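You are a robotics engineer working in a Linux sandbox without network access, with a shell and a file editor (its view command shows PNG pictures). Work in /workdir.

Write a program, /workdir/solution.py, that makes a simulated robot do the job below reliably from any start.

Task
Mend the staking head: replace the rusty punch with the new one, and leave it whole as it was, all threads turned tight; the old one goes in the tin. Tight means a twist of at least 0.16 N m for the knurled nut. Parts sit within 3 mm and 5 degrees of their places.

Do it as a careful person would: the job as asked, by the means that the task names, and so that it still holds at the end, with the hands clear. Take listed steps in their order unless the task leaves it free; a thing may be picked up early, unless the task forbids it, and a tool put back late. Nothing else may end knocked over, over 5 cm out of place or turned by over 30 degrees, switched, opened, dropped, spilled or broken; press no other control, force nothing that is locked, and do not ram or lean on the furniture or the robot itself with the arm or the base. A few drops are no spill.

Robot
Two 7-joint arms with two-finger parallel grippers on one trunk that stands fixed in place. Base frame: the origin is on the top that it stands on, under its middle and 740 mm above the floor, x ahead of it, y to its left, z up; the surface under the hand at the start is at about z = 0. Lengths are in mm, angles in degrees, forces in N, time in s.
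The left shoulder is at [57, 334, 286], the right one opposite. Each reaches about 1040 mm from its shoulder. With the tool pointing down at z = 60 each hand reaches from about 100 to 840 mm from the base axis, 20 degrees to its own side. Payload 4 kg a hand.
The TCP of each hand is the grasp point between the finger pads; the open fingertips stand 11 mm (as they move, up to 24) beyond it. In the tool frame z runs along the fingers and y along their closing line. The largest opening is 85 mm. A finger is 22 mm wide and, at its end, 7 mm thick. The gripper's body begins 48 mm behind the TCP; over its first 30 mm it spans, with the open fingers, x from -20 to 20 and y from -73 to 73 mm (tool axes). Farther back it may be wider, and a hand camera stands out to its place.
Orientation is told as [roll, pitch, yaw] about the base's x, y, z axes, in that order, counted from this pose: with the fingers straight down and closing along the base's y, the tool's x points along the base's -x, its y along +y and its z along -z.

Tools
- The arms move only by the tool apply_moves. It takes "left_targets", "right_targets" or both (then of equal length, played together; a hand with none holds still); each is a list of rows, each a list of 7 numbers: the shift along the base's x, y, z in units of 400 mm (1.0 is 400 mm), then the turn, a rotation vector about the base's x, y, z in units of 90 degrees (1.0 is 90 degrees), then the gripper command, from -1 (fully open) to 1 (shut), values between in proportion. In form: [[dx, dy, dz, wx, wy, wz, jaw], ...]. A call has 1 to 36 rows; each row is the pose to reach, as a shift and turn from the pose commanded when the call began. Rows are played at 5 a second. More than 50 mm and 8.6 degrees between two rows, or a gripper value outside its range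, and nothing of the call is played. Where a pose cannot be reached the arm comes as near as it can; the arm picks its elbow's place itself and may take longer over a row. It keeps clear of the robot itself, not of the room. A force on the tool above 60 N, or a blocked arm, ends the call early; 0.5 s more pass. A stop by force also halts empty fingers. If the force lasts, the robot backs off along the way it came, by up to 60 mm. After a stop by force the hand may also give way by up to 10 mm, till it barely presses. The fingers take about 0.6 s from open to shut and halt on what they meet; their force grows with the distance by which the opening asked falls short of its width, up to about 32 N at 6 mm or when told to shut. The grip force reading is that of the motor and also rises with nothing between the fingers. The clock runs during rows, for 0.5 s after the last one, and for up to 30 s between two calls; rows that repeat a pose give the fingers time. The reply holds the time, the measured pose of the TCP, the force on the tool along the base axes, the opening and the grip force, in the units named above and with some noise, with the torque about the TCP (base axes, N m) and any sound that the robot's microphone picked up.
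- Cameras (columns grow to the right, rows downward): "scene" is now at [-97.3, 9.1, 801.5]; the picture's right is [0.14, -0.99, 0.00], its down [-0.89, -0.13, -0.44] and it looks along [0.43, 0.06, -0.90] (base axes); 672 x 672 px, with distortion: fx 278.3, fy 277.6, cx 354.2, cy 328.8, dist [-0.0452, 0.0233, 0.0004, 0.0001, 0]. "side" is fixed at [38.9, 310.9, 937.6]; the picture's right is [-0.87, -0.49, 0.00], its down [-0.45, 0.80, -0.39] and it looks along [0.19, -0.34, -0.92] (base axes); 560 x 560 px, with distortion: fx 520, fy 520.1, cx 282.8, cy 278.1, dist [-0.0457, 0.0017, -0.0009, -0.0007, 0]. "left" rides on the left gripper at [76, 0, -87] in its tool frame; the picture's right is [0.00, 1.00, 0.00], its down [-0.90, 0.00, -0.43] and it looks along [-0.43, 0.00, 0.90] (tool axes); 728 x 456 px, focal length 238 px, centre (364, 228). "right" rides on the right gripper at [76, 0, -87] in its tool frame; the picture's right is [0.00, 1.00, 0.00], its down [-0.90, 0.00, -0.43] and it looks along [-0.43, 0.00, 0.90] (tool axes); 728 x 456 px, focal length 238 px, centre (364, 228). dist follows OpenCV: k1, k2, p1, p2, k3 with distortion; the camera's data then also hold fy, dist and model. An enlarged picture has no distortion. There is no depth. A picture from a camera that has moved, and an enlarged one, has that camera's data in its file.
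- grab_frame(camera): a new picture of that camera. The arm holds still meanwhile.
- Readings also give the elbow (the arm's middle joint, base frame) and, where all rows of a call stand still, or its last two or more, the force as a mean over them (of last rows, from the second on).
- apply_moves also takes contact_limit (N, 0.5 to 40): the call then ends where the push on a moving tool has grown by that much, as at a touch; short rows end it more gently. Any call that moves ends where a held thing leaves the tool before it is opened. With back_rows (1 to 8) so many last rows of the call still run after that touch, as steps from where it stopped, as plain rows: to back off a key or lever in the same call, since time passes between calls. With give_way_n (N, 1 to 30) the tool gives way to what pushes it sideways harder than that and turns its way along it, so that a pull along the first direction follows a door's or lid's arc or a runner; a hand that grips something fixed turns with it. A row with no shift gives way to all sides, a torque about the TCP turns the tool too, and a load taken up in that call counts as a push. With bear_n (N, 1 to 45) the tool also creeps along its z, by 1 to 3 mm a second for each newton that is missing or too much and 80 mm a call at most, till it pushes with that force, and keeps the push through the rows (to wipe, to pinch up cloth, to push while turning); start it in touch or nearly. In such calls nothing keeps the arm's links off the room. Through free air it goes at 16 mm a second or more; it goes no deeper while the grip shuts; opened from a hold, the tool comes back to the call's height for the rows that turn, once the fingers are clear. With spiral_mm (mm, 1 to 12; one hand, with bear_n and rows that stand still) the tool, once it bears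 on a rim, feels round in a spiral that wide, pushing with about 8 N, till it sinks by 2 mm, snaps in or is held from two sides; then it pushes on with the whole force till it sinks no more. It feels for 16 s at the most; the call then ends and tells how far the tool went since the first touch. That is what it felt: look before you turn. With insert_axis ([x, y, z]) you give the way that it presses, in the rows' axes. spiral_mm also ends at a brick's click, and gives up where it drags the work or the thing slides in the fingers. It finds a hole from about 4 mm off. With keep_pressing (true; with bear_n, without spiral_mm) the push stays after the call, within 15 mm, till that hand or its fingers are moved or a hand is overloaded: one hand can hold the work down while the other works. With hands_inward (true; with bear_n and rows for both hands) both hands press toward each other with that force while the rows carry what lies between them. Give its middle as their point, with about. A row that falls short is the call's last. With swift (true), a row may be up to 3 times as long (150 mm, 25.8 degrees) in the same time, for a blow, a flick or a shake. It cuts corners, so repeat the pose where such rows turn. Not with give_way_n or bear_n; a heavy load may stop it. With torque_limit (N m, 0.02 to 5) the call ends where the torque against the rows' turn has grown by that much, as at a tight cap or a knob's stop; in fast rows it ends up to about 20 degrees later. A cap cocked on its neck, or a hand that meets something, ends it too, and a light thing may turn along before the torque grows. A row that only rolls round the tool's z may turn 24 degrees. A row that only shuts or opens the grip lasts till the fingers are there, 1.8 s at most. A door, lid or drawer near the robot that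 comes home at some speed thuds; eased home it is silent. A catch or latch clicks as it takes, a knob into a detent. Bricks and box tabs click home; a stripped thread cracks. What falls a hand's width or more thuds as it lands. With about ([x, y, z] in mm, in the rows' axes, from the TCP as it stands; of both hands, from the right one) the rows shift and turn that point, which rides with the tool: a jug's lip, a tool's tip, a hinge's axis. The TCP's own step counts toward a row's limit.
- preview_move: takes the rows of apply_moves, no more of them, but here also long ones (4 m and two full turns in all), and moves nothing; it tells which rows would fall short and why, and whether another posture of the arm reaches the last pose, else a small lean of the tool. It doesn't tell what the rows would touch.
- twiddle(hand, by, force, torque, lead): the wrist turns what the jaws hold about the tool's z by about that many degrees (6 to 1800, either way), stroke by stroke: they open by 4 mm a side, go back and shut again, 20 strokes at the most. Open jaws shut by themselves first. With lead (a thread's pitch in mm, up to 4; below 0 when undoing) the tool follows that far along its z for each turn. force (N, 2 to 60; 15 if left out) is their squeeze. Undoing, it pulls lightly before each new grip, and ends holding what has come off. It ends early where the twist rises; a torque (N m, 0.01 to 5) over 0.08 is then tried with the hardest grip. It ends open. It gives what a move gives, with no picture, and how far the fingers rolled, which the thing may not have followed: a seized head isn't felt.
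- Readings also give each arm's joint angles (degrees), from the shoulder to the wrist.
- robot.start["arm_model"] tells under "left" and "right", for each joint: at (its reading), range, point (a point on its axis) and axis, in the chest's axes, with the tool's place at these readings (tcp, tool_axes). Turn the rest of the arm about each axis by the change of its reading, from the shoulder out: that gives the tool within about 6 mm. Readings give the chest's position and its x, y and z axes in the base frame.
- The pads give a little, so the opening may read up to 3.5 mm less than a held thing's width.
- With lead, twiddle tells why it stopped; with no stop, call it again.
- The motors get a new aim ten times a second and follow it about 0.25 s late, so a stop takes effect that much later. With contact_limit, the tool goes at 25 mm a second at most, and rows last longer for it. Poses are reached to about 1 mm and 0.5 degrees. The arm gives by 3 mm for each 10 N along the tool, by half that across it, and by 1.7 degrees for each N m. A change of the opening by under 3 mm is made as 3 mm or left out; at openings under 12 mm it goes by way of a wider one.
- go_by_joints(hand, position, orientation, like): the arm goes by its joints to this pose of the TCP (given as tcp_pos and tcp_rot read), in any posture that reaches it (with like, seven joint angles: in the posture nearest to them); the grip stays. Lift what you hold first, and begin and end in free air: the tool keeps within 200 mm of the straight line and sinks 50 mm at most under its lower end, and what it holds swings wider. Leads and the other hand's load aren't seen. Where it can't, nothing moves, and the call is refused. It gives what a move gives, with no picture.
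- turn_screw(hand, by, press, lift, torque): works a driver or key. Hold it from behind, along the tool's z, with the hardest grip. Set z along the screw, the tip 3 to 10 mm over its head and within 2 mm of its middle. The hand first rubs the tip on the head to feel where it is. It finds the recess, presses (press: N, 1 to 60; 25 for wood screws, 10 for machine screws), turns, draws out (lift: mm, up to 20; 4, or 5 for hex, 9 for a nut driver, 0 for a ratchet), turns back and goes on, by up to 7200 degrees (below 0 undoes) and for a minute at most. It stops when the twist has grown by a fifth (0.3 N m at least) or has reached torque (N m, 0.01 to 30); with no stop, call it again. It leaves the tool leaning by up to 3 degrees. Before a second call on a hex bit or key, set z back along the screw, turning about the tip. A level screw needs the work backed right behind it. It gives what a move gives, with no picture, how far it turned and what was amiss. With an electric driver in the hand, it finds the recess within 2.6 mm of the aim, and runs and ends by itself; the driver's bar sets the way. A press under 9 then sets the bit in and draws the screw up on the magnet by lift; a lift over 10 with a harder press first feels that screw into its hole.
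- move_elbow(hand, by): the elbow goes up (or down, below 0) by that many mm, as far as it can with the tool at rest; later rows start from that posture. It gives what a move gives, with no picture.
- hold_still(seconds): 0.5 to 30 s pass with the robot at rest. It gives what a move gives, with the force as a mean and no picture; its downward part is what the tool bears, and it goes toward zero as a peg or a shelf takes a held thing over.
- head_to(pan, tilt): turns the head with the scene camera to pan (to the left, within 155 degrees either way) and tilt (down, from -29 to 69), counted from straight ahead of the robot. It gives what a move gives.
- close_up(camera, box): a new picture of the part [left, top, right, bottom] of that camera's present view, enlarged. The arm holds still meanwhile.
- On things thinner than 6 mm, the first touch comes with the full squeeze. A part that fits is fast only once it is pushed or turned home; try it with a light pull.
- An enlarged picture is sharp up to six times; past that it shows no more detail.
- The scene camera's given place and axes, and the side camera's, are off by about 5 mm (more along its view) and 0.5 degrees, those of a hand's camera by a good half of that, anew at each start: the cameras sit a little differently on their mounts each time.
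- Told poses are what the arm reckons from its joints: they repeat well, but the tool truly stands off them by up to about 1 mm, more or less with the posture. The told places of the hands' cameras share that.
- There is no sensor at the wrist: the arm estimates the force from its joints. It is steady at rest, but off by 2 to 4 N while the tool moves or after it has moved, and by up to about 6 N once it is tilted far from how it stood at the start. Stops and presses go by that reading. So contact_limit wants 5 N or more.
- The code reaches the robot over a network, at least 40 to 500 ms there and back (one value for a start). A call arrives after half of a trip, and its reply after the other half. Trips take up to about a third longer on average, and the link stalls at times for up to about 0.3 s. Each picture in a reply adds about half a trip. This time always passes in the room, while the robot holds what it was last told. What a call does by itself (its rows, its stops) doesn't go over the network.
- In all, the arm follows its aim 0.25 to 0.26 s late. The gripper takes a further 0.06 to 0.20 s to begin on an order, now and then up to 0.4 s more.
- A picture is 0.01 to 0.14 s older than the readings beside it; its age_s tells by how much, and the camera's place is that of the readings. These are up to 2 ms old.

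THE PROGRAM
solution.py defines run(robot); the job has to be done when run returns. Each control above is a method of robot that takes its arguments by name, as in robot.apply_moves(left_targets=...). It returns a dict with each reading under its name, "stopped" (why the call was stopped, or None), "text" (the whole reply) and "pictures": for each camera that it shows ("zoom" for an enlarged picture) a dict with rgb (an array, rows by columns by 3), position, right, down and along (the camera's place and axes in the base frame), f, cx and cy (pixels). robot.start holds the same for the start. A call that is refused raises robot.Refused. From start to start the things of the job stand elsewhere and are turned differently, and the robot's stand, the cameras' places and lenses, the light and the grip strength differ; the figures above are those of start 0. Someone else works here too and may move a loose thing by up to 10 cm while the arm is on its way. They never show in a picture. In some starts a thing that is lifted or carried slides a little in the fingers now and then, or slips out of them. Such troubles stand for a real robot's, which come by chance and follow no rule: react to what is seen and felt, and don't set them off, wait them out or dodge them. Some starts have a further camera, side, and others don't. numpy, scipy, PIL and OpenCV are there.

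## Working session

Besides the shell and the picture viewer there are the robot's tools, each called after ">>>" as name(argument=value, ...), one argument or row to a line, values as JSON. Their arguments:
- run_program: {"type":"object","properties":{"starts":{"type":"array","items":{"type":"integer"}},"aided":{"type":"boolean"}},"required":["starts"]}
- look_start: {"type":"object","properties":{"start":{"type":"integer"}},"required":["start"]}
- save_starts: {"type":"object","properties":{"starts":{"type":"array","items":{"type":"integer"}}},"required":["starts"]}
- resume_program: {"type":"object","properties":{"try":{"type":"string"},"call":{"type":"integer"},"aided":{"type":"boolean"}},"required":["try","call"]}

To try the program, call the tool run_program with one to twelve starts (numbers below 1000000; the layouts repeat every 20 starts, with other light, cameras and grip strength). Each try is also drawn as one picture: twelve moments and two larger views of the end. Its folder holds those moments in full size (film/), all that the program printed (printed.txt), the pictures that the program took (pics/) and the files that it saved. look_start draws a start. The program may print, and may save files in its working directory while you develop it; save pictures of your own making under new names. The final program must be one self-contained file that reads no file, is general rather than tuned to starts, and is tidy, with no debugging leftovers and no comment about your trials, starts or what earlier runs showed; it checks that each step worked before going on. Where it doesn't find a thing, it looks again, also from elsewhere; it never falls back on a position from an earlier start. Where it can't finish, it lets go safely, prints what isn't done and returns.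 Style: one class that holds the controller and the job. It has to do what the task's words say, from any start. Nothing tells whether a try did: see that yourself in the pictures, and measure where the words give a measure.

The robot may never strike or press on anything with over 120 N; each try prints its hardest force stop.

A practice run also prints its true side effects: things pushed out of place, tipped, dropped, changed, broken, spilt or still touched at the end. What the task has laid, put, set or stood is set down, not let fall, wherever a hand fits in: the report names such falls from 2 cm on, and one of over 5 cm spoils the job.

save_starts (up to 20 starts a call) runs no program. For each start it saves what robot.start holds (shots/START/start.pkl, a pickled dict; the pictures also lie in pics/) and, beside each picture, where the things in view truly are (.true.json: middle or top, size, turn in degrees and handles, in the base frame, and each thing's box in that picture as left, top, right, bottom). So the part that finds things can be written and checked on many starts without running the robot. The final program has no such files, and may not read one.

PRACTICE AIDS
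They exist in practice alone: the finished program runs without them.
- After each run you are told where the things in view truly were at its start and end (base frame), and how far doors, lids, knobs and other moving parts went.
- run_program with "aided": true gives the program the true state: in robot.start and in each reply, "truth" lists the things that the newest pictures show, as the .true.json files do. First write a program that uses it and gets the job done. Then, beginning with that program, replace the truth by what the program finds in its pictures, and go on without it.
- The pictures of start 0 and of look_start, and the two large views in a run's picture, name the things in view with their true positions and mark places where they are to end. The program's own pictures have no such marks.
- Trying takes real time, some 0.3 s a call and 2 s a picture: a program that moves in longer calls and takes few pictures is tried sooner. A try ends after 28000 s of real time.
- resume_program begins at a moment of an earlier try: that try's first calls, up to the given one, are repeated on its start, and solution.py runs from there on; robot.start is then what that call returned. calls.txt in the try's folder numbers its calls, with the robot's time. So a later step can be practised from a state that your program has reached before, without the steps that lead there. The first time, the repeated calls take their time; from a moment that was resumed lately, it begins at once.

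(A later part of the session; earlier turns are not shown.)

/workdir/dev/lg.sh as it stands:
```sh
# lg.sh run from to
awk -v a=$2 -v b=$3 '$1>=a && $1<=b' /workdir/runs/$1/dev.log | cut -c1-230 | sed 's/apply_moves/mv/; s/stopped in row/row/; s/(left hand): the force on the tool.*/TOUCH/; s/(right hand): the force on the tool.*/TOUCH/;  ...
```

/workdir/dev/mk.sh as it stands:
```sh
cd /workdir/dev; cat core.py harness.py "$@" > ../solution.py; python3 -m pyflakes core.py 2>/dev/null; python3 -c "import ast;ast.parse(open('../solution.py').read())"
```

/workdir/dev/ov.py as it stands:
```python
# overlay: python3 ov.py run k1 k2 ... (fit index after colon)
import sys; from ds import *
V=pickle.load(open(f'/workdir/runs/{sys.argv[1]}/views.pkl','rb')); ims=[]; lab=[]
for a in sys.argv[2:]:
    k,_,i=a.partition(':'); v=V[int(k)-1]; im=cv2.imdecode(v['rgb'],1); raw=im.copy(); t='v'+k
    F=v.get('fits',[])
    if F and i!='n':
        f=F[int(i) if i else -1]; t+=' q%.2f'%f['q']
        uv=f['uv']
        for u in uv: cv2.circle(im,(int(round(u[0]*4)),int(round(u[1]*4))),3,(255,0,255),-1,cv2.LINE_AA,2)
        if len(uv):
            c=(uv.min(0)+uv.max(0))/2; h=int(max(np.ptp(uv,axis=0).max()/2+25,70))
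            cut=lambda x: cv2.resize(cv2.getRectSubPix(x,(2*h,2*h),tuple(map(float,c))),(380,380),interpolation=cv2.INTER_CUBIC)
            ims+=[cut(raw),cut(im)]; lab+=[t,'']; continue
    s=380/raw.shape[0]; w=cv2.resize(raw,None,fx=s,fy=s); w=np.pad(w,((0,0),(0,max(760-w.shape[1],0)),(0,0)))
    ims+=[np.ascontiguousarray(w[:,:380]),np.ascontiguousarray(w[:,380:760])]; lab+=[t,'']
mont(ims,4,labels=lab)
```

```bash
cd /workdir/dev && cat > r.py <<'E'
_run = run
def run(robot):
    global RESUME, FROM
    RESUME, FROM = ('020_start6/state_188.pkl', 'fit the brass') if robot.start['clock'] > 350 else ('020_start8/state_124.pkl', 'put the rusty')
    _run(robot)
E
sh mk.sh r.py
```

```text
(no output)
```

>>> resume_program(
  try="runs/020_start6",
  call=188,
  aided=true,
)

```text
start 6: the program ran to its end; ended at 643 s after 98 calls; force stops 0; side effects: none; picture: runs/022_start6/film.png
truly, at the start (base frame, mm): staking head middle [267.0, -14.0, 52.0], turned -96.0 degrees; new punch middle [204.0, -170.0, 30.0], turned -72.0 degrees; guard cap middle [267.0, -14.0, 108.0], turned -96.0 degrees; tin top [204.0, 229.0, 4.0], turned -97.0 degrees; staking head leaflet middle [545.0, 48.0, 133.0], turned -99.0 degrees; black air hose middle [493.0, -345.0, 4.0]; tin middle [204.0, 229.0, 13.0], turned -97.0 degrees; punch block middle [196.0, -172.0, 8.0], turned -72.0 degrees
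truly, at the end (base frame, mm): staking head middle [267.0, -14.0, 52.0], turned -96.0 degrees; new punch middle [267.0, -14.0, 118.0], turned -56.0 degrees; guard cap middle [267.0, -14.0, 108.0], turned -95.0 degrees; rusty punch middle [206.0, 230.0, 28.0], turned -157.0 degrees; tin top [204.0, 229.0, 4.0], turned -97.0 degrees; blue hose plug middle [471.0, 502.0, 7.0], turned 180.0 degrees; black hose plug middle [471.0, -457.0, 7.0], turned 0.0 degrees; blue hose plug middle [515.0, 502.0, 7.0], turned -180.0 degrees; black hose plug middle [515.0, -457.0, 7.0], turned 0.0 degrees; blue air hose middle [493.0, 391.0, 4.0]; black air hose middle [493.0, -345.0, 4.0]; blue hose plug middle [557.0, 502.0, 7.0], turned -180.0 degrees; black hose plug middle [557.0, -457.0, 7.0], turned 0.0 degrees
The staking head is mended.
```

>>> resume_program(
  try="runs/020_start8",
  call=124,
  aided=true,
)

```text
start 8: the program ran to its end; ended at 673 s after 265 calls; force stops 0; side effects: none; picture: runs/023_start8/film.png
truly, at the start (base frame, mm): staking head middle [271.0, -3.0, 52.0], turned -128.0 degrees; new punch middle [172.0, -180.0, 30.0], turned -108.0 degrees; guard cap middle [271.0, -3.0, 108.0], turned -128.0 degrees; tin top [166.0, 189.0, 4.0], turned -80.0 degrees; staking head leaflet middle [489.0, -8.0, 133.0], turned -94.0 degrees; blue air hose middle [443.0, 341.0, 4.0]; black air hose middle [443.0, -395.0, 4.0]; tin middle [166.0, 189.0, 13.0], turned -80.0 degrees; blue hose plug middle [421.0, 452.0, 7.0], turned 180.0 degrees; blue hose plug middle [465.0, 452.0, 7.0], turned -180.0 degrees
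truly, at the end (base frame, mm): staking head middle [271.0, -3.0, 52.0], turned -128.0 degrees; new punch middle [271.0, -3.0, 118.0], turned -104.0 degrees; brass collar middle [271.0, -3.0, 124.0], turned -115.0 degrees; knurled nut middle [271.0, -3.0, 115.0], turned -141.0 degrees; guard cap middle [271.0, -3.0, 108.0], turned -128.0 degrees; rusty punch middle [166.0, 190.0, 9.0], turned -90.0 degrees; tin top [166.0, 189.0, 4.0], turned -80.0 degrees; blue hose plug middle [421.0, 452.0, 7.0], turned 180.0 degrees; black hose plug middle [421.0, -507.0, 7.0], turned 0.0 degrees; blue hose plug middle [465.0, 452.0, 7.0], turned -180.0 degrees; black hose plug middle [465.0, -507.0, 7.0], turned 0.0 degrees; black air hose middle [443.0, -395.0, 4.0]; blue hose plug middle [507.0, 452.0, 7.0], turned -180.0 degrees; black hose plug middle [507.0, -507.0, 7.0], turned 0.0 degrees; blue air hose middle [443.0, 341.0, 4.0]
Trying to fit the new punch: it does not sit in its place.
search new punch 62
solution.py:1276: RuntimeWarning: overflow encountered in square
  return ((pixels == inner).all(2) * np.exp(-0.5 * (near / tolerance) ** 2)).sum(1) / max(len(points), 30)
search new punch 96
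search new punch 162
The staking head is mended.
```

```bash
cd /workdir; for r in runs/022* runs/023*; do echo $r; cat $r/printed.txt; sh dev/lg.sh ${r#runs/} 0 45; done
```

```text
runs/022_start6
The staking head is mended.
0 t386 r ===== fit the brass collar
1 t386 r preview short: row 7,10 (row 7: the arm would meet the robot's body; short by 9.0 mm and 4.0 degrees; another posture of the arm reaches the last pose)
2 t386 r preview short: row 7,10 (row 7: the arm would meet the robot's body; short by 98.0 mm and 32.0 degrees; another posture of the arm reaches the last pose)
3 t386 r preview short: row 6,7 (row 6: the arm would meet the robot's body; short by 1.0 mm and 3.0 degrees; another posture of the arm reaches the last pose)
4 t386 r preview short: row 7 (row 7: the arm would meet the robot's body; short by 12.0 mm and 4.0 degrees; another posture of the arm reaches the last pose)
6 t393 r mv [63.8,60.1,190.6,-105.1,-19.8] w 70.3 F [1.4,-0.9,0.2]   
7 t395 r mv [62.8,59.1,84.1,-105.1,-20.1] w 34.4 F [1.1,-0.1,1.4]   
7 t395 r   went cost 133 (best 116) opening 35
8 t395 r   fit v1 ['collar'] n 1 reach 22 at [63.1,57.4,1.1] axis [0,1.0] moved [0.7,0.2,0.6] q 0.87 0.2s
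9 t397 r mv [63.4,61.0,84.6,-105.1,-20.0] w 34.4 F [0,-0.4,0.1]   
10 t401 r mv [64.0,59.7,27.3,-105.1,-20.0] w 34.4 F [1.4,0.3,0.9] {'cl': 8}  
11 t401 r   fit v2 ['collar'] n 1 reach 4 at [62.9,57.7,1.1] axis [0,0,1.0] moved [-0.2,0.3,0.0] q 0.82 0.2s
12 t403 r mv [64.3,60,27.4,-104.8,-20.0] w 15.5 F [1.6,0,0.8]   
13 t404 r mv [64.6,60.5,42.8,-104.8,-19.9] w 15.5 F [0.1,-0.4,-2.0] {'cl': 25}  
15 t409 r mv [361.7,-260.8,191.3,179.9,-20.2] w 15.5 F [0.3,0.3,-0.7]   
16 t411 r mv [362.0,-260,50.7,180,-20.0] w 15.5 F [1.7,-1.0,0.4]   
16 t411 r   went cost 60 (best 60) opening 0
17 t411 r   fit v3 ['collar'] n 1 reach 0.3 at [358.9,-260.3,23.9] axis [0,0,1.0] moved [-0.1,0,-0.7] q 0.80 0.2s
17 t411 r   fit v3 ['collar'] n 13 reach 12 at [358.7,-260.3,23.8] axis [0.01,0,1.0] moved [-0.4,0,-0.8] q 0.80 0.4s
17 t411 r hold brass collar [ 7.   0.  26.1] pitch -19.9  ([359.0,-260,28.0],-149.0,0)
18 t413 r mv [362.1,-260.1,47.0,179.9,-20.1] w 15.5 F [1.5,-1.2,1.4]   
19 t416 r mv [362.6,-260,27.7,180,-19.6] w 15.5 F [1.3,-1.0,0.7] {'cl': 6} row 14 TOUCH
20 t418 r mv [362.7,-259.9,27.6,180,-19.6] w 34.8 F [1.6,-1.0,0.1]   
21 t419 r mv [363.3,-259.9,86.2,179.9,-19.3] w 34.8 F [0.6,0.4,-1.3]   
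22 t419 r   fit v4 ['collar'] n 1 reach 8 at [360.3,-260.1,1.1] axis [0,0,1.0] moved [-0.1,-0.1,1.1] q 0.92 0.2s
24 t422 r mv [359.6,-259.3,190.2,-164.6,-0.6] w 34.8 F [1.2,-0.1,0.8]   
25 t424 r mv [360.3,-260.5,82.9,-165.2,0.0] w 34.4 F [1.8,0.4,0.2]   
25 t424 r   went cost 0 (best 0) opening 35
26 t424 r   fit v5 ['collar'] n 1 reach 22 at [360.3,-260,1.7] axis [0,0,1.0] moved [-0.1,0.2,0.6] q 0.90 0.2s
27 t426 r mv [360.2,-259.8,85.0,-165.2,0.1] w 34.8 F [2.0,0.3,0.0]   
28 t429 r mv [360.4,-260.4,27.4,-164.7,0.2] w 34.4 F [2.5,0.2,0.7] {'cl': 8}  
29 t429 r   fit v6 ['collar'] n 1 reach 4 at [360.5,-259.7,1.5] axis [0,1.0] moved [0.2,0.2,-0.1] q 0.87 0.2s
30 t431 r mv [360.6,-260.4,27.7,-164.7,0.3] w 15.9 F [2.4,0.1,0.7]   
31 t433 r mv [360.7,-260.5,42.6,-164.7,0.1] w 15.9 F [1.6,0.4,-2.1] {'cl': 25}  
33 t436 r mv [250.9,-41.9,190.7,-120.2,0.5] w 15.9 F [2.8,-0.9,-0.2]   
34 t437 r mv [251.9,-42.3,189.3,-120.1,-0.1] w 15.9 F [1.4,-0.2,0.4]   
34 t437 r   went cost 0 (best 0) opening 0
35 t437 r   fit v7 ['collar'] n 1 reach 0.3 at [252.0,-42.5,163.8] axis [0,0.01,1.0] moved [-0.1,0,-0.5] q 0.75 0.2s
35 t437 r   fit v7 ['collar'] n 13 reach 12 at [251.7,-43.0,163.2] axis [0,0.01,1.0] moved [-0.3,-0.4,-1.1] q 0.77 0.4s
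35 t437 r hold brass collar [ 0.2 -0.  26.4] pitch 0.2  ([252.0,-43.0,168.0],-104.0,1)
36 t437 r   fit v8 ['holder','punch'] n 1 reach 8 at [267.4,-13.9,1.4] axis [0,0,1.0] moved [-0.2,0.3,1.4] q 0.76 0.3s
37 t441 r mv [267.6,-13.8,176.1,-119.6,0.3] w 15.9 F [0.8,0.4,0.3]   
38 t441 r   fit v9 ['collar'] n 1 reach 0.3 at [267.1,-14.4,149.9] axis [0,0,1.0] moved [-0.2,-0.2,-0.4] q 0.77 0.2s
38 t441 r   fit v9 ['collar'] n 13 reach 12 at [267.0,-14.6,149.7] axis [0,0,1.0] moved [-0.3,-0.4,-0.6] q 0.78 0.4s
38 t441 r hold brass collar [-0.1  0.  26.8] pitch 0.3  ([267.0,-14.0,154.0],-103.0,0)
39 t446 r mv [267.2,-13.9,145.7,-120.1,0.3] w 15.9 F [2.0,-1.1,1.5] {'cl': 7} row 20 TOUCH
40 t448 r mv [267.2,-13.9,145.6,-120.1,0.3] w 34.8 F [1.8,-1.2,0.7]   
42 t450 r mv [266.6,-14.2,203.6,-120.2,0.2] w 34.8 F [1.0,-0.2,-0.2]   
43 t451 r mv [267.6,-14.0,204.2,-119.7,-0.5] w 69.9 F [0.8,-0.2,0.3]   
43 t451 r   went cost 0 (best 0) opening 70
44 t451 r   fit v10 ['holder','punch'] n 1 reach 6 at [267.4,-13.8,1.2] axis [0,0,1.0] moved [0,0.1,1.2] q 0.78 0.3s
44 t451 r   fit v10 ['collar'] n 9 reach 0.5 at [267.0,-13.9,119.2] axis [0,0,1.0] moved [-0.3,-0.1,0.1] q 0.88 0.2s
44 t451 r ===== fit the knurled nut
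runs/023_start8
Trying to fit the new punch: it does not sit in its place.
search new punch 62
solution.py:1276: RuntimeWarning: overflow encountered in square
  return ((pixels == inner).all(2) * np.exp(-0.5 * (near / tolerance) ** 2)).sum(1) / max(len(points), 30)
search new punch 96
search new punch 162
The staking head is mended.
0 t266 r ===== put the rusty punch in the tin
1 t266 r preview short: row 7,8,9,10 (row 7: joint 6,7 at its end (1 is at the shoulder); short by 10.0 mm and 29.0 degrees; another posture of the arm reaches the last pose)
2 t266 r preview short: row 7,8,9,10 (row 7: joint 6,7 at its end (1 is at the shoulder); short by 13.0 mm and 29.0 degrees; another posture of the arm reaches the last pose)
4 t271 r mv [204.0,98.6,189.0,159.3,-30.0] w 70.0 F [-0.2,1.2,0.0]   
5 t272 r mv [204.5,97.7,84.8,159.3,-30.1] w 17.7 F [-0.6,-0.1,0.6]   
5 t272 r   went cost 159 (best 153) opening 18
6 t272 r   fit v1 ['punch'] n 1 reach 22 at [208.7,96.2,5.4] axis [-0.94,0.35,-0.0] moved [-0.5,0,0.2] q 0.83 0.2s
7 t273 r mv [203.1,98.7,84.2,159.3,-30.0] w 17.7 F [0.7,0.6,-0.7]   
8 t277 r mv [203.7,98.3,26.4,159.0,-29.9] w 17.7 F [-0.1,1.7,0.3] {'cl': 8}  
9 t277 r   fit v2 ['punch'] n 1 reach 4 at [209.4,96.0,5.9] axis [-0.94,0.35,-0.0] moved [0.7,-0.2,0.5] q 0.80 0.2s
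10 t279 r mv [203.7,98.3,26.6,159.0,-29.8] w 9.5 F [-0.1,1.4,0.4]   
11 t280 r mv [203.4,97.7,42.2,159.3,-30.0] w 9.5 F [-0.2,1.0,-0.3] {'cl': 25}  
13 t282 r mv [186.0,189.1,190.7,179.7,-29.6] w 9.5 F [-0.6,0.4,-1.1]   
14 t284 r mv [186.2,188.1,89.2,-179.8,-30.2] w 9.5 F [-0.3,-0.1,0.5]   
14 t284 r   went cost 101 (best 101) opening 0
16 t285 r mv [185.7,188.7,199.4,-179.8,-30.1] w 9.5 F [1.2,0.5,-1.3]   
18 t285 r   fit v5 ['punch'] n 1 reach 0.3 at [191.9,188.7,178.4] axis [-1.0,0.0] moved [0.2,0,-1.0] q 0.53 0.2s
18 t285 r   fit v5 ['punch'] n 13 reach 12 at [195.9,188.8,181.7] axis [-0.87,0,-0.49] moved [4.3,0,2.3] q 0.59 0.3s
18 t285 r hold rusty punch [16.2  0.  15.4] pitch -30.0  ([169.0,189.0,178.0],-91.0,90)
19 t287 r mv [183.6,190.8,50.7,-179.9,-30.1] w 9.5 F [-0.4,0.9,-0.2]   
20 t290 r mv [182.9,190.1,30.6,-180,-30.1] w 9.5 F [-0.1,0.3,0.4] {'cl': 6} row 14 TOUCH
21 t292 r mv [182.9,190.1,30.6,-180,-30.1] w 29.6 F [-0.1,0.6,-0.1]   
22 t292 r mv [182.5,189.9,88.4,179.7,-30.0] w 29.6 F [-0.6,0.1,0.4]   
23 t292 r   fit v6 ['punch'] n 1 reach 8 at [188.2,189.7,9.5] axis [-1.0,0.01,-0.0] moved [-1.0,-0.4,0.5] q 0.81 0.2s
25 t294 r mv [182.9,190,198.4,179.9,-29.9] w 29.6 F [-1.0,2.4,-0.8]   
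26 t294 r ===== fit the new punch
28 t299 r mv [379.3,-470.5,380.5,156.6,-0.3] w 29.6 F [-0.5,-1.9,1.1]   
30 t303 l mv [271.0,-1.8,234.4,-150,0.1] w 85.3 F [-0.2,0.7,-0.1]   
31 t304 l mv [270.5,-0.9,235.4,-150,0.0] w 85.3 F [0.6,0.1,-0.3]   
31 t304 l   went cost -53 (best -53) opening 85
32 t305 l mv [270.6,-0.9,235.4,-150,0.0] w 85.3 F [0.6,0.1,-0.2]   
34 t306 l mv [270.6,-1.0,235.3,-150,0.0] w 40.5 F [0.5,0.1,-0.2]   
36 t308 l mv [270.6,-0.9,235.3,-150,0.0] w 14.3 F [0.5,0.2,-0.3]   
37 t308 l mount [ 2.8 -1.5 -4.7] q 0.91
39 t312 l mv [165.3,-177.2,189.2,104.8,-0.4] w 14.3 F [-0.1,-0.4,0.4]   
40 t314 l mv [165.5,-176.8,126.0,105.2,0.3] w 29.6 F [0.3,-1.7,0.3]   
40 t314 l   went cost 25 (best 25) opening 29
41 t314 l   fit v12 ['punch'] n 1 reach 22 at [171.9,-180.2,6.0] axis [0,0,1.0] moved [6.3,-3.1,0.0] q 0.73 0.2s
42 t315 l mv [172.4,-180.2,126.5,105.2,0.1] w 29.6 F [0,-0.6,-1.0]   
43 t320 l mv [171.9,-180.1,43.2,104.7,-0.3] w 29.6 F [-0.2,-1.9,0.4] {'cl': 8}  
44 t320 l   fit v13 ['punch'] n 1 reach 4 at [172.0,-180,5.6] axis [0,0,1.0] moved [0.1,0.2,-0.4] q 0.71 0.2s
45 t321 l mv [172.1,-180.1,43.3,104.7,-0.3] w 9.9 F [-0.1,-1.9,0.5]   
```

```bash
cd /workdir; sh dev/lg.sh 023_start8 46 205 | grep -v "went cost" | cut -c1-190
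```

```text
46 t323 l mv [172.4,-180.5,58.4,104.7,-0.4] w 9.9 F [-0.3,-1.6,-2.7] {'cl': 25}  
48 t325 l mv [254.3,26.2,202.6,120,0.2] w 9.5 F [0,-2.2,-0.1]   
49 t326 l mv [254.5,24.4,163.0,120,-0.4] w 9.5 F [0.6,-0.6,0.1]   
50 t326 l   fit v14 ['punch'] n 1 reach 0.3 at [254.0,24.8,125.3] axis [0.01,0,1.0] moved [-0.2,0.3,-0.1] q 0.68 0.2s
50 t326 l   fit v14 ['punch'] n 13 reach 12 at [251.7,28.7,117.1] axis [-0.03,0.06,1.0] moved [-2.5,4.2,-8.2] q 0.69 0.3s
50 t326 l hold new punch [-0.2  0.  37.7] pitch -0.1  ([254.0,25.0,150.0],-104.0,0)
51 t326 l   fit v15 ['holder'] n 1 reach 8 at [271.3,-3.8,0.9] axis [0,0,1.0] moved [0.6,-1.1,0.9] q 0.72 0.3s
52 t329 l mv [271.9,-4.9,149.2,120,-0.1] w 9.5 F [0.5,-1.5,-0.2]   
53 t329 l   fit v16 ['punch'] n 1 reach 0.3 at [271.6,-4.2,111.1] axis [0,1.0] moved [-0.1,0.1,-0.2] q 0.62 0.2s
53 t329 l   fit v16 ['punch'] n 13 reach 12 at [271.3,-3.7,110.2] axis [0,0,1.0] moved [-0.4,0.6,-1.1] q 0.62 0.3s
53 t329 l hold new punch [-0.4  0.  37.8] pitch -0.1  ([272.0,-4.0,136.0],-104.0,0)
54 t333 l mv [271.3,-3.4,131.5,120,0.0] w 9.5 F [1.3,-0.5,0.5] {'cl': 8} row 13 TOUCH
55 t334 l mv [271.3,-3.4,131.4,120,0.0] w 29.6 F [1.3,-1.0,-0.3]   
57 t336 l mv [271.5,-3.8,204.2,120,-0.1] w 29.6 F [0.6,0.2,-1.9]   
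58 t337 l mv [271.4,-4.2,204.1,120,0.0] w 70.0 F [1.9,-1.2,-0.3]   
59 t337 l   fit v17 ['holder'] n 1 reach 6 at [271.5,-4.0,0.8] axis [0,0,1.0] moved [0.2,-0.2,0.8] q 0.70 0.2s
59 t337 l   fit v17 ['punch'] n 9 reach 0.5 at [271.6,-3.9,94.8] axis [0,1.0] moved [0,0.1,-0.0] q 0.49 0.1s
61 t341 l mv [379.5,470.1,379.4,-156.3,0.2] w 70.0 F [-0.1,-1.8,-0.5]   
62 t341 l SEARCH new punch
65 t347 l mv [271.9,-3.9,204.0,120.2,-0.5] w 70.0 F [0.7,0.4,0.3]   
66 t348 l mv [271.9,-3.5,203.9,119.7,0.3] w 70.0 F [0.3,-0.6,-0.4]   
67 t348 l   fit v20 ['holder'] n 1 reach 8 at [271.7,-3.9,0.7] axis [0,0,1.0] moved [0.2,0.1,0.7] q 0.68 0.2s
67 t348 l   fit v20 ['punch'] n 9 reach 0.5 at [271.5,-3.8,94.5] axis [0,0,1.0] moved [-0.2,0.1,-0.2] q 0.43 0.1s
67 t348 l sightings v19 new punch [[168.0,-180,16.0],[243.0,-9.0,66.0],[156.0,464.0,0.0],[265.0,-29.0,66.0]] ([271.0,-3.0,118.0],-104.0,0)
69 t350 l mv [164.4,-177.3,203.6,90,-0.3] w 70.0 F [0.7,-1.5,-0.5]   
70 t351 l mv [166.0,-177.2,205.2,90,0.0] w 70.0 F [0.9,-1.8,0.2]   
71 t351 l   fit v21 ['punch'] n 1 reach 26.0 at [154.7,-165.0,16.1] axis [0,0,1.0] moved [-10.9,11.9,0.1] q 0.14 0.2s
71 t351 l   fit v21 ['punch'] n 36 reach 26.0 at [158.7,-143.2,21.1] axis [-0.33,-0.95,-0.01] moved [17.1,33.7,0.1] q 0.27 0.7s
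71 t351 l   fit v21 ['punch'] n 1 reach 26.0 at [142.6,-192.2,6.0] axis [0,0,1.0] moved [-23.0,-15.3,-0.0] q 0.23 0.0s
73 t353 l mv [168.6,-180.7,203.6,90,0.0] w 70.0 F [0.5,-1.0,0.0]   
74 t354 l mv [168.6,-180.2,203.5,90,0.0] w 70.0 F [0.2,-0.5,-0.5]   
75 t354 l   fit v22 ['punch'] n 1 reach 26.0 at [153.2,-164.8,16.0] axis [0,1.0] moved [-15.2,15.4,0.0] q 0.15 0.2s
75 t354 l   fit v22 ['punch'] n 36 reach 26.0 at [153.4,-145.8,20.8] axis [-0.33,-0.94,-0.01] moved [9.0,34.5,-0.2] q 0.29 0.8s
75 t354 l   fit v22 ['punch'] n 1 reach 26.0 at [152.1,-165.4,6.0] axis [0,0,1.0] moved [-16.3,14.8,0.0] q 0.22 0.0s
77 t357 l mv [242.2,-8.9,204.6,89.9,0.2] w 70.0 F [0,-1.6,0.3]   
78 t358 l mv [242.2,-8.9,204.5,90,0.0] w 70.0 F [0.1,-1.2,0.5]   
79 t358 l   fit v23 ['punch'] n 1 reach 26.0 at [258.9,-2.7,66.1] axis [0,0,1.0] moved [16.2,6.4,0.1] q 0.29 0.2s
79 t358 l   fit v23 ['punch'] n 36 reach 26.0 at [272.5,-44.2,71.3] axis [-0.78,0.63,0.03] moved [53.9,-35.1,0.3] q 0.41 0.7s
79 t358 l   fit v23 ['punch'] n 1 reach 26.0 at [227.8,12.2,10.0] axis [0,0,1.0] moved [-14.8,21.3,0.0] q 0.21 0.0s
79 t358 l   fit v23 ['punch'] n 36 reach 26.0 at [280.7,-32.2,14.8] axis [-0.75,0.66,0.04] moved [62.1,-23.1,-0.2] q 0.44 0.7s
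81 t365 l mv [155.6,464.2,203.0,-119.7,0.1] w 70.0 F [-0.2,-1.6,-0.5]   
82 t366 l mv [157.1,464.0,204.0,-120.2,-0.1] w 70.0 F [0.5,-1.7,-0.5]   
83 t366 l   fit v24 ['punch'] n 1 reach 26.0 at [156.0,464.0,0.0] axis [0,0,1.0] moved [0,0,0.0] q 0.00 0.2s
83 t366 l   fit v24 ['punch'] n 36 reach 26.0 at [132.0,464.0,5.0] axis [1.0,0,0.0] moved [0,0,0.0] q 0.00 0.8s
85 t372 l mv [264.3,-30.3,204.1,119.9,-0.1] w 70.0 F [0.4,-0.4,0.8]   
86 t372 l mv [265.0,-28.6,203.9,120,0.3] w 70.0 F [-0.2,0.2,-1.3]   
87 t372 l   fit v25 ['punch'] n 1 reach 26.0 at [265.8,-44.2,65.8] axis [0,1.0] moved [1.2,-14.9,-0.2] q 0.32 0.2s
87 t372 l   fit v25 ['punch'] n 36 reach 26.0 at [279.0,-33.2,70.9] axis [-0.85,0.52,0.0] moved [38.4,-3.9,-0.1] q 0.37 0.8s
87 t372 l   fit v25 ['punch'] n 1 reach 26.0 at [251.3,-27.8,10.1] axis [0,0,1.0] moved [-13.3,1.5,0.1] q 0.24 0.0s
87 t372 l   fit v25 ['punch'] n 36 reach 26.0 at [271.5,-18.4,15.0] axis [-0.85,0.53,-0.0] moved [30.9,10.9,-0.0] q 0.41 0.7s
89 t377 l mv [331.9,-4.1,205.1,-179.7,24.9] w 70.0 F [-0.7,-1.9,-0.6]   
90 t377 l mv [331.5,-4.1,205.3,-179.9,24.9] w 70.0 F [-0.6,-2.0,-0.6]   
91 t377 l sightings v26 new punch [[329.0,6.0,10.0],[301.0,1.0,66.0],[550,-354.0,0.0],[508.0,464.0,0.0]] ([271.0,-3.0,118.0],-104.0,0)
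92 t377 l   fit v27 ['punch'] n 1 reach 26.0 at [331.5,3.3,9.9] axis [0,0,1.0] moved [2.3,-2.4,-0.1] q 0.51 0.2s
92 t377 l   fit v27 ['punch'] n 36 reach 26.0 at [350.7,11.5,15.0] axis [-0.52,-0.86,-0.0] moved [45.5,5.8,0.0] q 0.39 0.8s
92 t377 l found [331.4   3.4  33.9] [-0.  0.  1.] ([271.0,-3.0,118.0],-104.0,0)
94 t384 l mv [331.2,3.4,189.3,30,0.1] w 70.0 F [0.3,-1.5,0.5]   
95 t386 l mv [331.6,3.8,130.1,29.8,0.1] w 28.9 F [0.6,-1.9,0.5]   
96 t386 l   fit v28 ['punch'] n 1 reach 22 at [323.4,1.1,9.9] axis [0,0,1.0] moved [-8.1,-2.2,-0.0] q 0.25 0.2s
96 t386 l SEARCH new punch
97 t388 l mv [331.6,4.3,189.6,29.8,0.0] w 28.9 F [1.2,-0.5,-0.7]   
99 t392 l mv [373.9,412.3,356.5,-178.0,0.1] w 28.9 F [-0.1,-2.9,-2.1]   
100 t394 l mv [379.6,469.7,379.4,-156.4,-0.3] w 28.9 F [0.8,-1.9,-0.7]   
103 t399 l mv [271.5,-4.4,203.1,120.1,0.0] w 28.9 F [0.9,0.1,0.2]   
104 t400 l mv [272.1,-4.4,205.0,120,0.1] w 70.7 F [-0.4,-0.2,-1.2]   
105 t400 l   fit v30 ['holder'] n 1 reach 8 at [272.5,-3.6,1.2] axis [0,0,1.0] moved [0.8,0.3,1.2] q 0.70 0.2s
105 t400 l   fit v30 ['punch'] n 9 reach 0.5 at [272.4,-4.1,96.5] axis [0,0,1.0] moved [-0.1,-0.6,1.3] q 0.46 0.1s
105 t400 l sightings v29 new punch [[60,446.0,0.0],[168.0,-180,16.0],[243.0,-9.0,66.0],[200,472.0,0.0]] ([271.0,-3.0,118.0],-104.0,0)
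107 t402 l mv [164.7,-176.8,203.4,89.9,0.1] w 70.7 F [0.6,0.3,-0.5]   
108 t403 l mv [166.7,-176.7,204.1,89.9,0.1] w 70.7 F [-0.8,-1.8,-1.0]   
109 t403 l   fit v31 ['punch'] n 1 reach 26.0 at [144.0,-195.5,15.9] axis [0,0,1.0] moved [-21.6,-18.7,-0.1] q 0.16 0.2s
109 t403 l   fit v31 ['punch'] n 36 reach 26.0 at [138.8,-193.2,20.7] axis [0.34,0.94,-0.0] moved [-2.8,-16.3,-0.3] q 0.32 0.7s
109 t403 l   fit v31 ['punch'] n 1 reach 26.0 at [152.8,-165.4,6.0] axis [0,0,1.0] moved [-12.8,11.5,-0.0] q 0.24 0.0s
110 t403 l preview hort: row 5,6,7,8,9,10 (row 5: the arm would meet the robot's body; short by 40.0 mm and 12.0 degrees; another posture of the arm reaches the last pose)
111 t403 l preview hort: row 6,7,8,9,10 (row 6: the arm would meet the robot's body; short by 53.0 mm and 13.0 degrees; another posture of the arm reaches the last pose)
112 t403 l preview hort: row 5,6,7,8,9,10 (row 5: the arm would meet the robot's body; short by 45.0 mm and 15.0 degrees; another posture of the arm reaches the last pose)
113 t403 l preview hort: row 6,7,8,9,10 (row 6: the arm would meet the robot's body; short by 77.0 mm and 21.0 degrees; another posture of the arm reaches the last pose)
114 t403 l preview hort: row 3,4,5,6,7 (row 3: the arm would meet the robot's body; short by 28.0 mm and 7.0 degrees; another posture of the arm reaches the last pose)
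115 t403 l preview hort: row 4,5,6,7 (row 4: the arm would meet the robot's body; short by 159.0 mm and 32.0 degrees; another posture of the arm reaches the last pose)
116 t403 l preview hort: row 5,6,7,8,9,10 (row 5: the arm would meet the robot's body; short by 40.0 mm and 12.0 degrees; another posture of the arm reaches the last pose)
117 t403 l preview hort: row 6,7,8,9,10 (row 6: the arm would meet the robot's body; short by 72.0 mm and 17.0 degrees; another posture of the arm reaches the last pose)
118 t403 l preview hort: row 5,6,7,8,9,10 (row 5: the arm would meet the robot's body; short by 38.0 mm and 13.0 degrees; another posture of the arm reaches the last pose)
119 t403 l preview hort: row 6,7,8,9,10 (row 6: the arm would meet the robot's body; short by 81.0 mm and 22.0 degrees; another posture of the arm reaches the last pose)
120 t403 l preview hort: row 3,4,5,6,7 (row 3: the arm would meet the robot's body; short by 38.0 mm and 9.0 degrees; another posture of the arm reaches the last pose)
121 t403 l preview hort: row 4,5,6,7 (row 4: the arm would meet the robot's body; short by 185.0 mm and 35.0 degrees; another posture of the arm reaches the last pose)
122 t403 l preview hort: row 3,4,5,6,7 (row 3: joint 4 at its end (1 is at the shoulder); short by 66.0 mm and 6.0 degrees; another posture of the arm reaches the last pose)
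123 t403 l preview hort: row 4,5,6,7 (row 4: joint 4 at its end (1 is at the shoulder); short by 257.0 mm and 21.0 degrees; another posture of the arm reaches the last pose)
124 t403 l preview hort: row 5,6,7,8,9,10 (row 5: the arm would meet the robot's body; short by 9.0 mm and 25.0 degrees; another posture of the arm reaches the last pose)
125 t403 l preview hort: row 6,7,8,9,10 (row 6: the arm would meet the robot's body; short by 58.0 mm and 23.0 degrees; another posture of the arm reaches the last pose)
126 t403 l preview hort: row 5,6,7,8,9,10 (row 5: the arm would meet the robot's body; short by 42.0 mm and 16.0 degrees; another posture of the arm reaches the last pose)
127 t403 l preview hort: row 6,7,8,9,10 (row 6: the arm would meet the robot's body; short by 68.0 mm and 168.0 degrees; another posture of the arm reaches the last pose)
128 t403 l preview hort: row 3,4,5,6,7 (row 3: the arm would meet the robot's body; short by 12.0 mm and 2.0 degrees; another posture of the arm reaches the last pose)
129 t403 l preview hort: row 4,5,6,7 (row 4: the arm would meet the robot's body; short by 151.0 mm and 24.0 degrees; another posture of the arm reaches the last pose)
130 t403 l preview hort: row 5,6,7,8,9,10 (row 5: the arm would meet the robot's body; short by 4.0 mm and 11.0 degrees; another posture of the arm reaches the last pose)
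131 t403 l preview hort: row 6,7,8,9,10 (row 6: the arm would meet the robot's body; short by 65.0 mm and 28.0 degrees; another posture of the arm reaches the last pose)
132 t403 l preview hort: row 3,4,5,6,7 (row 3: joint 4 at its end (1 is at the shoulder); short by 71.0 mm and 5.0 degrees; another posture of the arm reaches the last pose)
133 t403 l preview hort: row 4,5,6,7 (row 4: joint 4 at its end (1 is at the shoulder); short by 225.0 mm and 12.0 degrees; another posture of the arm reaches the last pose)
134 t403 l preview hort: row 7,8,9,10,11,12,13 (row 7: the arm would meet the robot's body; short by 20.0 mm and 12.0 degrees; another posture of the arm reaches the last pose)
135 t403 l preview hort: row 6,7,8,9,10,11,12,13 (row 6: joint 3,7 at its end (1 is at the shoulder); short by 7.0 mm and 32.0 degrees; another posture of the arm reaches the last pose)
137 t410 l mv [379.4,470.7,379.9,-156.4,-0.3] w 70.7 F [1.1,-0.5,-1.1]   
138 t410 r preview short: row 6,7,8,9,10 (row 6: the arm would meet the other arm; short by 59.0 mm and 7.0 degrees; no clear posture reaches the last pose from here)
139 t410 r preview short: row 6,7,8,9,10 (row 6: the arm would meet the other arm; short by 51.0 mm and 8.0 degrees; no clear posture reaches the last pose from here)
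140 t410 r preview short: row 6,7,8,9,10 (row 6: the arm would meet the other arm; short by 69.0 mm and 5.0 degrees; no clear posture reaches the last pose from here)
141 t410 r preview short: row 6,7,8,9,10 (row 6: the arm would meet the other arm; short by 71.0 mm and 7.0 degrees; no clear posture reaches the last pose from here)
142 t410 r preview short: row 6,7,8,9,10 (row 6: the arm would meet the other arm; short by 64.0 mm and 9.0 degrees; no clear posture reaches the last pose from here)
143 t410 r preview short: row 6,7,8,9,10 (row 6: the arm would meet the other arm; short by 78.0 mm and 9.0 degrees; no clear posture reaches the last pose from here)
144 t410 r preview short: row 6,7,8,9,10 (row 6: the arm would meet the other arm; short by 72.0 mm and 2.0 degrees; no clear posture reaches the last pose from here)
145 t410 r preview short: row 6,7,8,9,10 (row 6: the arm would meet the other arm; short by 61.0 mm and 120.0 degrees; no clear posture reaches the last pose from here)
146 t410 r preview short: row 6,7,8,9,10 (row 6: the arm would meet the other arm; short by 116.0 mm and 21.0 degrees; no clear posture reaches the last pose from here)
147 t410 r preview short: row 6,7,8,9,10 (row 6: the arm would meet the other arm; short by 57.0 mm and 3.0 degrees; no clear posture reaches the last pose from here)
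148 t410 r preview short: row 6,7,8,9,10 (row 6: the arm would meet the other arm; short by 65.0 mm and 125.0 degrees; no clear posture reaches the last pose from here)
149 t410 r preview short: row 6,7,8,9,10 (row 6: the arm would meet the other arm; short by 84.0 mm and 4.0 degrees; no clear posture reaches the last pose from here)
150 t410 r preview short: row 6,7,8,9,10 (row 6: the arm would meet the other arm; short by 84.0 mm and 6.0 degrees; no clear posture reaches the last pose from here)
152 t414 r mv [167.6,-180.4,203.9,-120.1,-0.3] w 29.6 F [0.5,-0.1,2.0]   
153 t415 r mv [169.2,-180.4,204.2,-119.9,0.3] w 70.0 F [-0.5,-0.4,1.5]   
154 t415 r   fit v32 ['punch'] n 1 reach 26.0 at [147.9,-180.1,16.0] axis [0,0,1.0] moved [-20.5,0.2,-0.0] q 0.21 0.2s
154 t415 r   fit v32 ['punch'] n 36 reach 26.0 at [135.6,-196.8,21.0] axis [0.33,0.94,0.01] moved [-8.8,-16.5,-0.0] q 0.33 0.8s
154 t415 r   fit v32 ['punch'] n 1 reach 26.0 at [145.6,-182.6,5.9] axis [0,0,1.0] moved [-22.8,-2.3,-0.1] q 0.27 0.0s
156 t418 r mv [243.1,-8.5,203.3,-89.9,-0.4] w 70.0 F [0.8,-0.2,-1.0]   
157 t419 r mv [242.3,-9.6,205.1,-89.9,0.2] w 70.0 F [1.6,1.0,0.4]   
158 t419 r   fit v33 ['punch'] n 1 reach 26.0 at [266.8,-7.1,65.9] axis [-0.01,0,1.0] moved [24.2,2.0,-0.1] q 0.33 0.2s
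158 t419 r   fit v33 ['punch'] n 36 reach 26.0 at [267.4,32.0,71.0] axis [-0.65,-0.75,0.05] moved [48.8,41.1,0.0] q 0.50 0.7s
158 t419 r   fit v33 ['punch'] n 1 reach 26.0 at [271.6,-24.5,10.0] axis [-0.01,0,1.0] moved [29.0,-15.4,-0.0] q 0.26 0.0s
158 t419 r   fit v33 ['punch'] n 36 reach 26.0 at [271.5,24.6,15.1] axis [-0.64,-0.77,0.03] moved [52.9,33.7,0.1] q 0.52 0.7s
158 t419 r found [256.2   6.1  15.9] [-0.64 -0.77  0.03] ([271.0,-3.0,118.0],-104.0,0)
160 t426 r mv [256.3,6.7,188.7,140.1,40.2] w 70.0 F [0,-2.3,2.2]   
161 t428 r mv [256.1,5.2,92.0,140.2,40.2] w 67.3 F [1.4,-1.6,1.7]   
162 t428 r   fit v34 ['punch'] n 1 reach 22 at [270.9,34.0,15.0] axis [-0.65,-0.76,0.03] moved [-0.6,9.4,-0.1] q 0.30 0.2s
162 t428 r SEARCH new punch
163 t429 r mv [256.1,5.0,188.6,140.4,39.8] w 67.3 F [1.7,1.1,0.8]   
165 t433 r mv [379.9,-469.8,380.2,156.4,0.1] w 67.3 F [-0.3,0.6,-0.9]   
168 t439 r mv [272.4,-3.1,203.7,-120,-0.1] w 67.3 F [-0.8,0.6,0.6]   
169 t440 r mv [272.7,-4.3,204.7,-119.9,-0.1] w 70.0 F [-0.9,1.3,1.2]   
170 t440 r   fit v36 ['holder'] n 1 reach 8 at [270.9,-2.8,1.3] axis [0,0,1.0] moved [-1.6,0.7,1.3] q 0.77 0.2s
170 t440 r   fit v36 ['punch'] n 9 reach 0.5 at [270.8,-2.9,95.5] axis [0,0,1.0] moved [-0.1,-0.1,0.3] q 0.64 0.1s
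170 t440 r found [270.7  -2.9 119.5] [-0.  0.  1.] ([271.0,-3.0,118.0],-104.0,0)
172 t442 r mv [270.6,-3.1,215.1,-119.9,0.2] w 70.0 F [-0.9,-0.1,1.1]   
173 t444 r mv [270.4,-2.2,215.5,-120.4,0.0] w 28.9 F [-0.8,1.0,1.4]   
174 t444 r   fit v37 ['holder'] n 1 reach 8 at [270.7,-2.8,1.3] axis [0,0,1.0] moved [-0.2,0,1.3] q 0.76 0.2s
174 t444 r   fit v37 ['punch'] n 9 reach 0.5 at [270.6,-3.0,95.3] axis [0,0,1.0] moved [-0.1,-0.2,0.0] q 0.69 0.1s
175 t445 r mv [271.5,-3.3,215.4,-119.9,0.0] w 28.9 F [-1.3,0.5,1.0]   
176 t450 r mv [270.2,-3.2,132.8,-119.9,0.0] w 28.9 F [0.2,1.1,-0.4] {'cl': 8}  
177 t451 r mv [270.2,-3.1,133.0,-119.9,0.0] w 9.5 F [0.9,0.7,0.5]   
178 t453 r mv [269.9,-2.3,149.4,-119.9,0.0] w 9.5 F [0.4,0.9,-2.7] {'cl': 25}  
180 t454 r mv [254.6,-31.5,202.5,-119.9,0.0] w 9.5 F [-0.4,1.4,-0.3]   
181 t455 r mv [254.2,-30.5,163.3,-120.4,0.2] w 9.5 F [-0.1,0.6,1.0]   
182 t455 r   fit v38 ['punch'] n 1 reach 0.3 at [254.4,-29.9,126.1] axis [0,0,1.0] moved [0.2,0.2,-0.3] q 0.54 0.2s
182 t455 r   fit v38 ['punch'] n 13 reach 12 at [253.9,-30.9,124.2] axis [0,-0.01,1.0] moved [-0.4,-0.8,-2.1] q 0.59 0.3s
182 t455 r hold new punch [ 0.6  0.  37.8] pitch 0.1  ([255.0,-30,149.0],-104.0,1)
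183 t455 r   fit v39 ['holder'] n 1 reach 8 at [270.7,-2.8,1.4] axis [0,0,1.0] moved [0,0,1.4] q 0.82 0.2s
184 t458 r mv [271.5,-3.6,149.7,-119.9,-0.1] w 9.5 F [-1.8,0.4,-0.6]   
185 t458 r   fit v40 ['punch'] n 1 reach 0.3 at [271.6,-3.1,112.5] axis [0,0,1.0] moved [0,-0.1,-0.2] q 0.56 0.2s
185 t458 r   fit v40 ['punch'] n 13 reach 12 at [268.7,-7.9,102.9] axis [-0.03,-0.04,1.0] moved [-2.9,-5.0,-9.8] q 0.60 0.3s
185 t458 r hold new punch [ 0.5  0.  38. ] pitch 0.1  ([272.0,-3.0,135.0],-104.0,1)
186 t461 r mv [270.3,-3.2,133.1,-119.9,0.3] w 9.5 F [-0.2,1.3,2.2] {'cl': 8} row 13 TOUCH
187 t462 r mv [270.3,-3.2,133.0,-119.9,0.3] w 29.6 F [-0.6,1.8,1.7]   
189 t464 r mv [270.2,-3.0,204.4,-119.8,0.1] w 29.6 F [-0.4,0.9,0.3]   
190 t465 r mv [271.1,-3.1,203.2,-120.3,0.1] w 70.0 F [-0.9,0.4,0.7]   
191 t465 r   fit v41 ['holder'] n 1 reach 6 at [270.7,-2.6,1.4] axis [0,0,1.0] moved [0,0.3,1.4] q 0.78 0.2s
191 t465 r   fit v41 ['punch'] n 9 reach 0.5 at [270.7,-2.5,95.5] axis [0,0,1.0] moved [0,0.1,0.1] q 0.72 0.1s
191 t465 r ===== fit the brass collar
193 t470 r mv [300.9,-150.3,189.7,-30.1,-0.1] w 70.0 F [0.3,2.4,0.6]   
194 t472 r mv [301.9,-150.6,83.9,-29.6,-0.1] w 34.7 F [-0.3,-0.9,-0.3]   
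195 t472 r   fit v42 ['collar'] n 1 reach 22 at [301.8,-150.5,1.4] axis [0,0,1.0] moved [0.3,0,0.4] q 0.83 0.2s
196 t473 r mv [301.8,-150.8,83.6,-30.1,-0.1] w 34.7 F [-0.3,-0.2,0.1]   
197 t476 r mv [301.4,-150.3,27.8,-30.1,-0.1] w 34.7 F [0.5,0.4,0.6] {'cl': 8}  
198 t476 r   fit v43 ['collar'] n 1 reach 4 at [301.8,-150.4,1.3] axis [0.01,0,1.0] moved [0,0.2,-0.1] q 0.84 0.2s
199 t478 r mv [301.4,-150.2,28.0,-30.1,-0.1] w 15.6 F [0.3,0.4,0.5]   
200 t480 r mv [301.9,-149.7,42.8,-30.1,-0.1] w 15.6 F [-1.3,-0.6,-1.5] {'cl': 25}  
202 t483 r mv [255.3,-30,191.5,-119.8,-0.2] w 15.6 F [0.4,-0.3,-0.3]   
203 t484 r mv [254.1,-30.5,190.2,-120.3,-0.4] w 15.6 F [0.5,-1.1,-0.3]   
204 t484 r   fit v44 ['collar'] n 1 reach 0.3 at [253.5,-30.6,163.6] axis [0.01,0,1.0] moved [0,0,-0.5] q 0.69 0.2s
204 t484 r   fit v44 ['collar'] n 13 reach 12 at [253.3,-30.9,163.2] axis [0.01,0.01,1.0] moved [-0.2,-0.3,-0.9] q 0.71 0.4s
204 t484 r hold brass collar [-0.3  0.  26.9] pitch -0.2  ([254.0,-31.0,168.0],-114.0,0)
205 t484 r   fit v45 ['holder','punch'] n 1 reach 8 at [270.6,-2.8,1.1] axis [0,0,1.0] moved [-0.1,-0.2,1.1] q 0.77 0.3s
```

```bash
cd /workdir/dev; python3 ov.py 023_start8 17 20 27:0 33:3 38:0 40:1 13 41
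```

```text
(no output)
```

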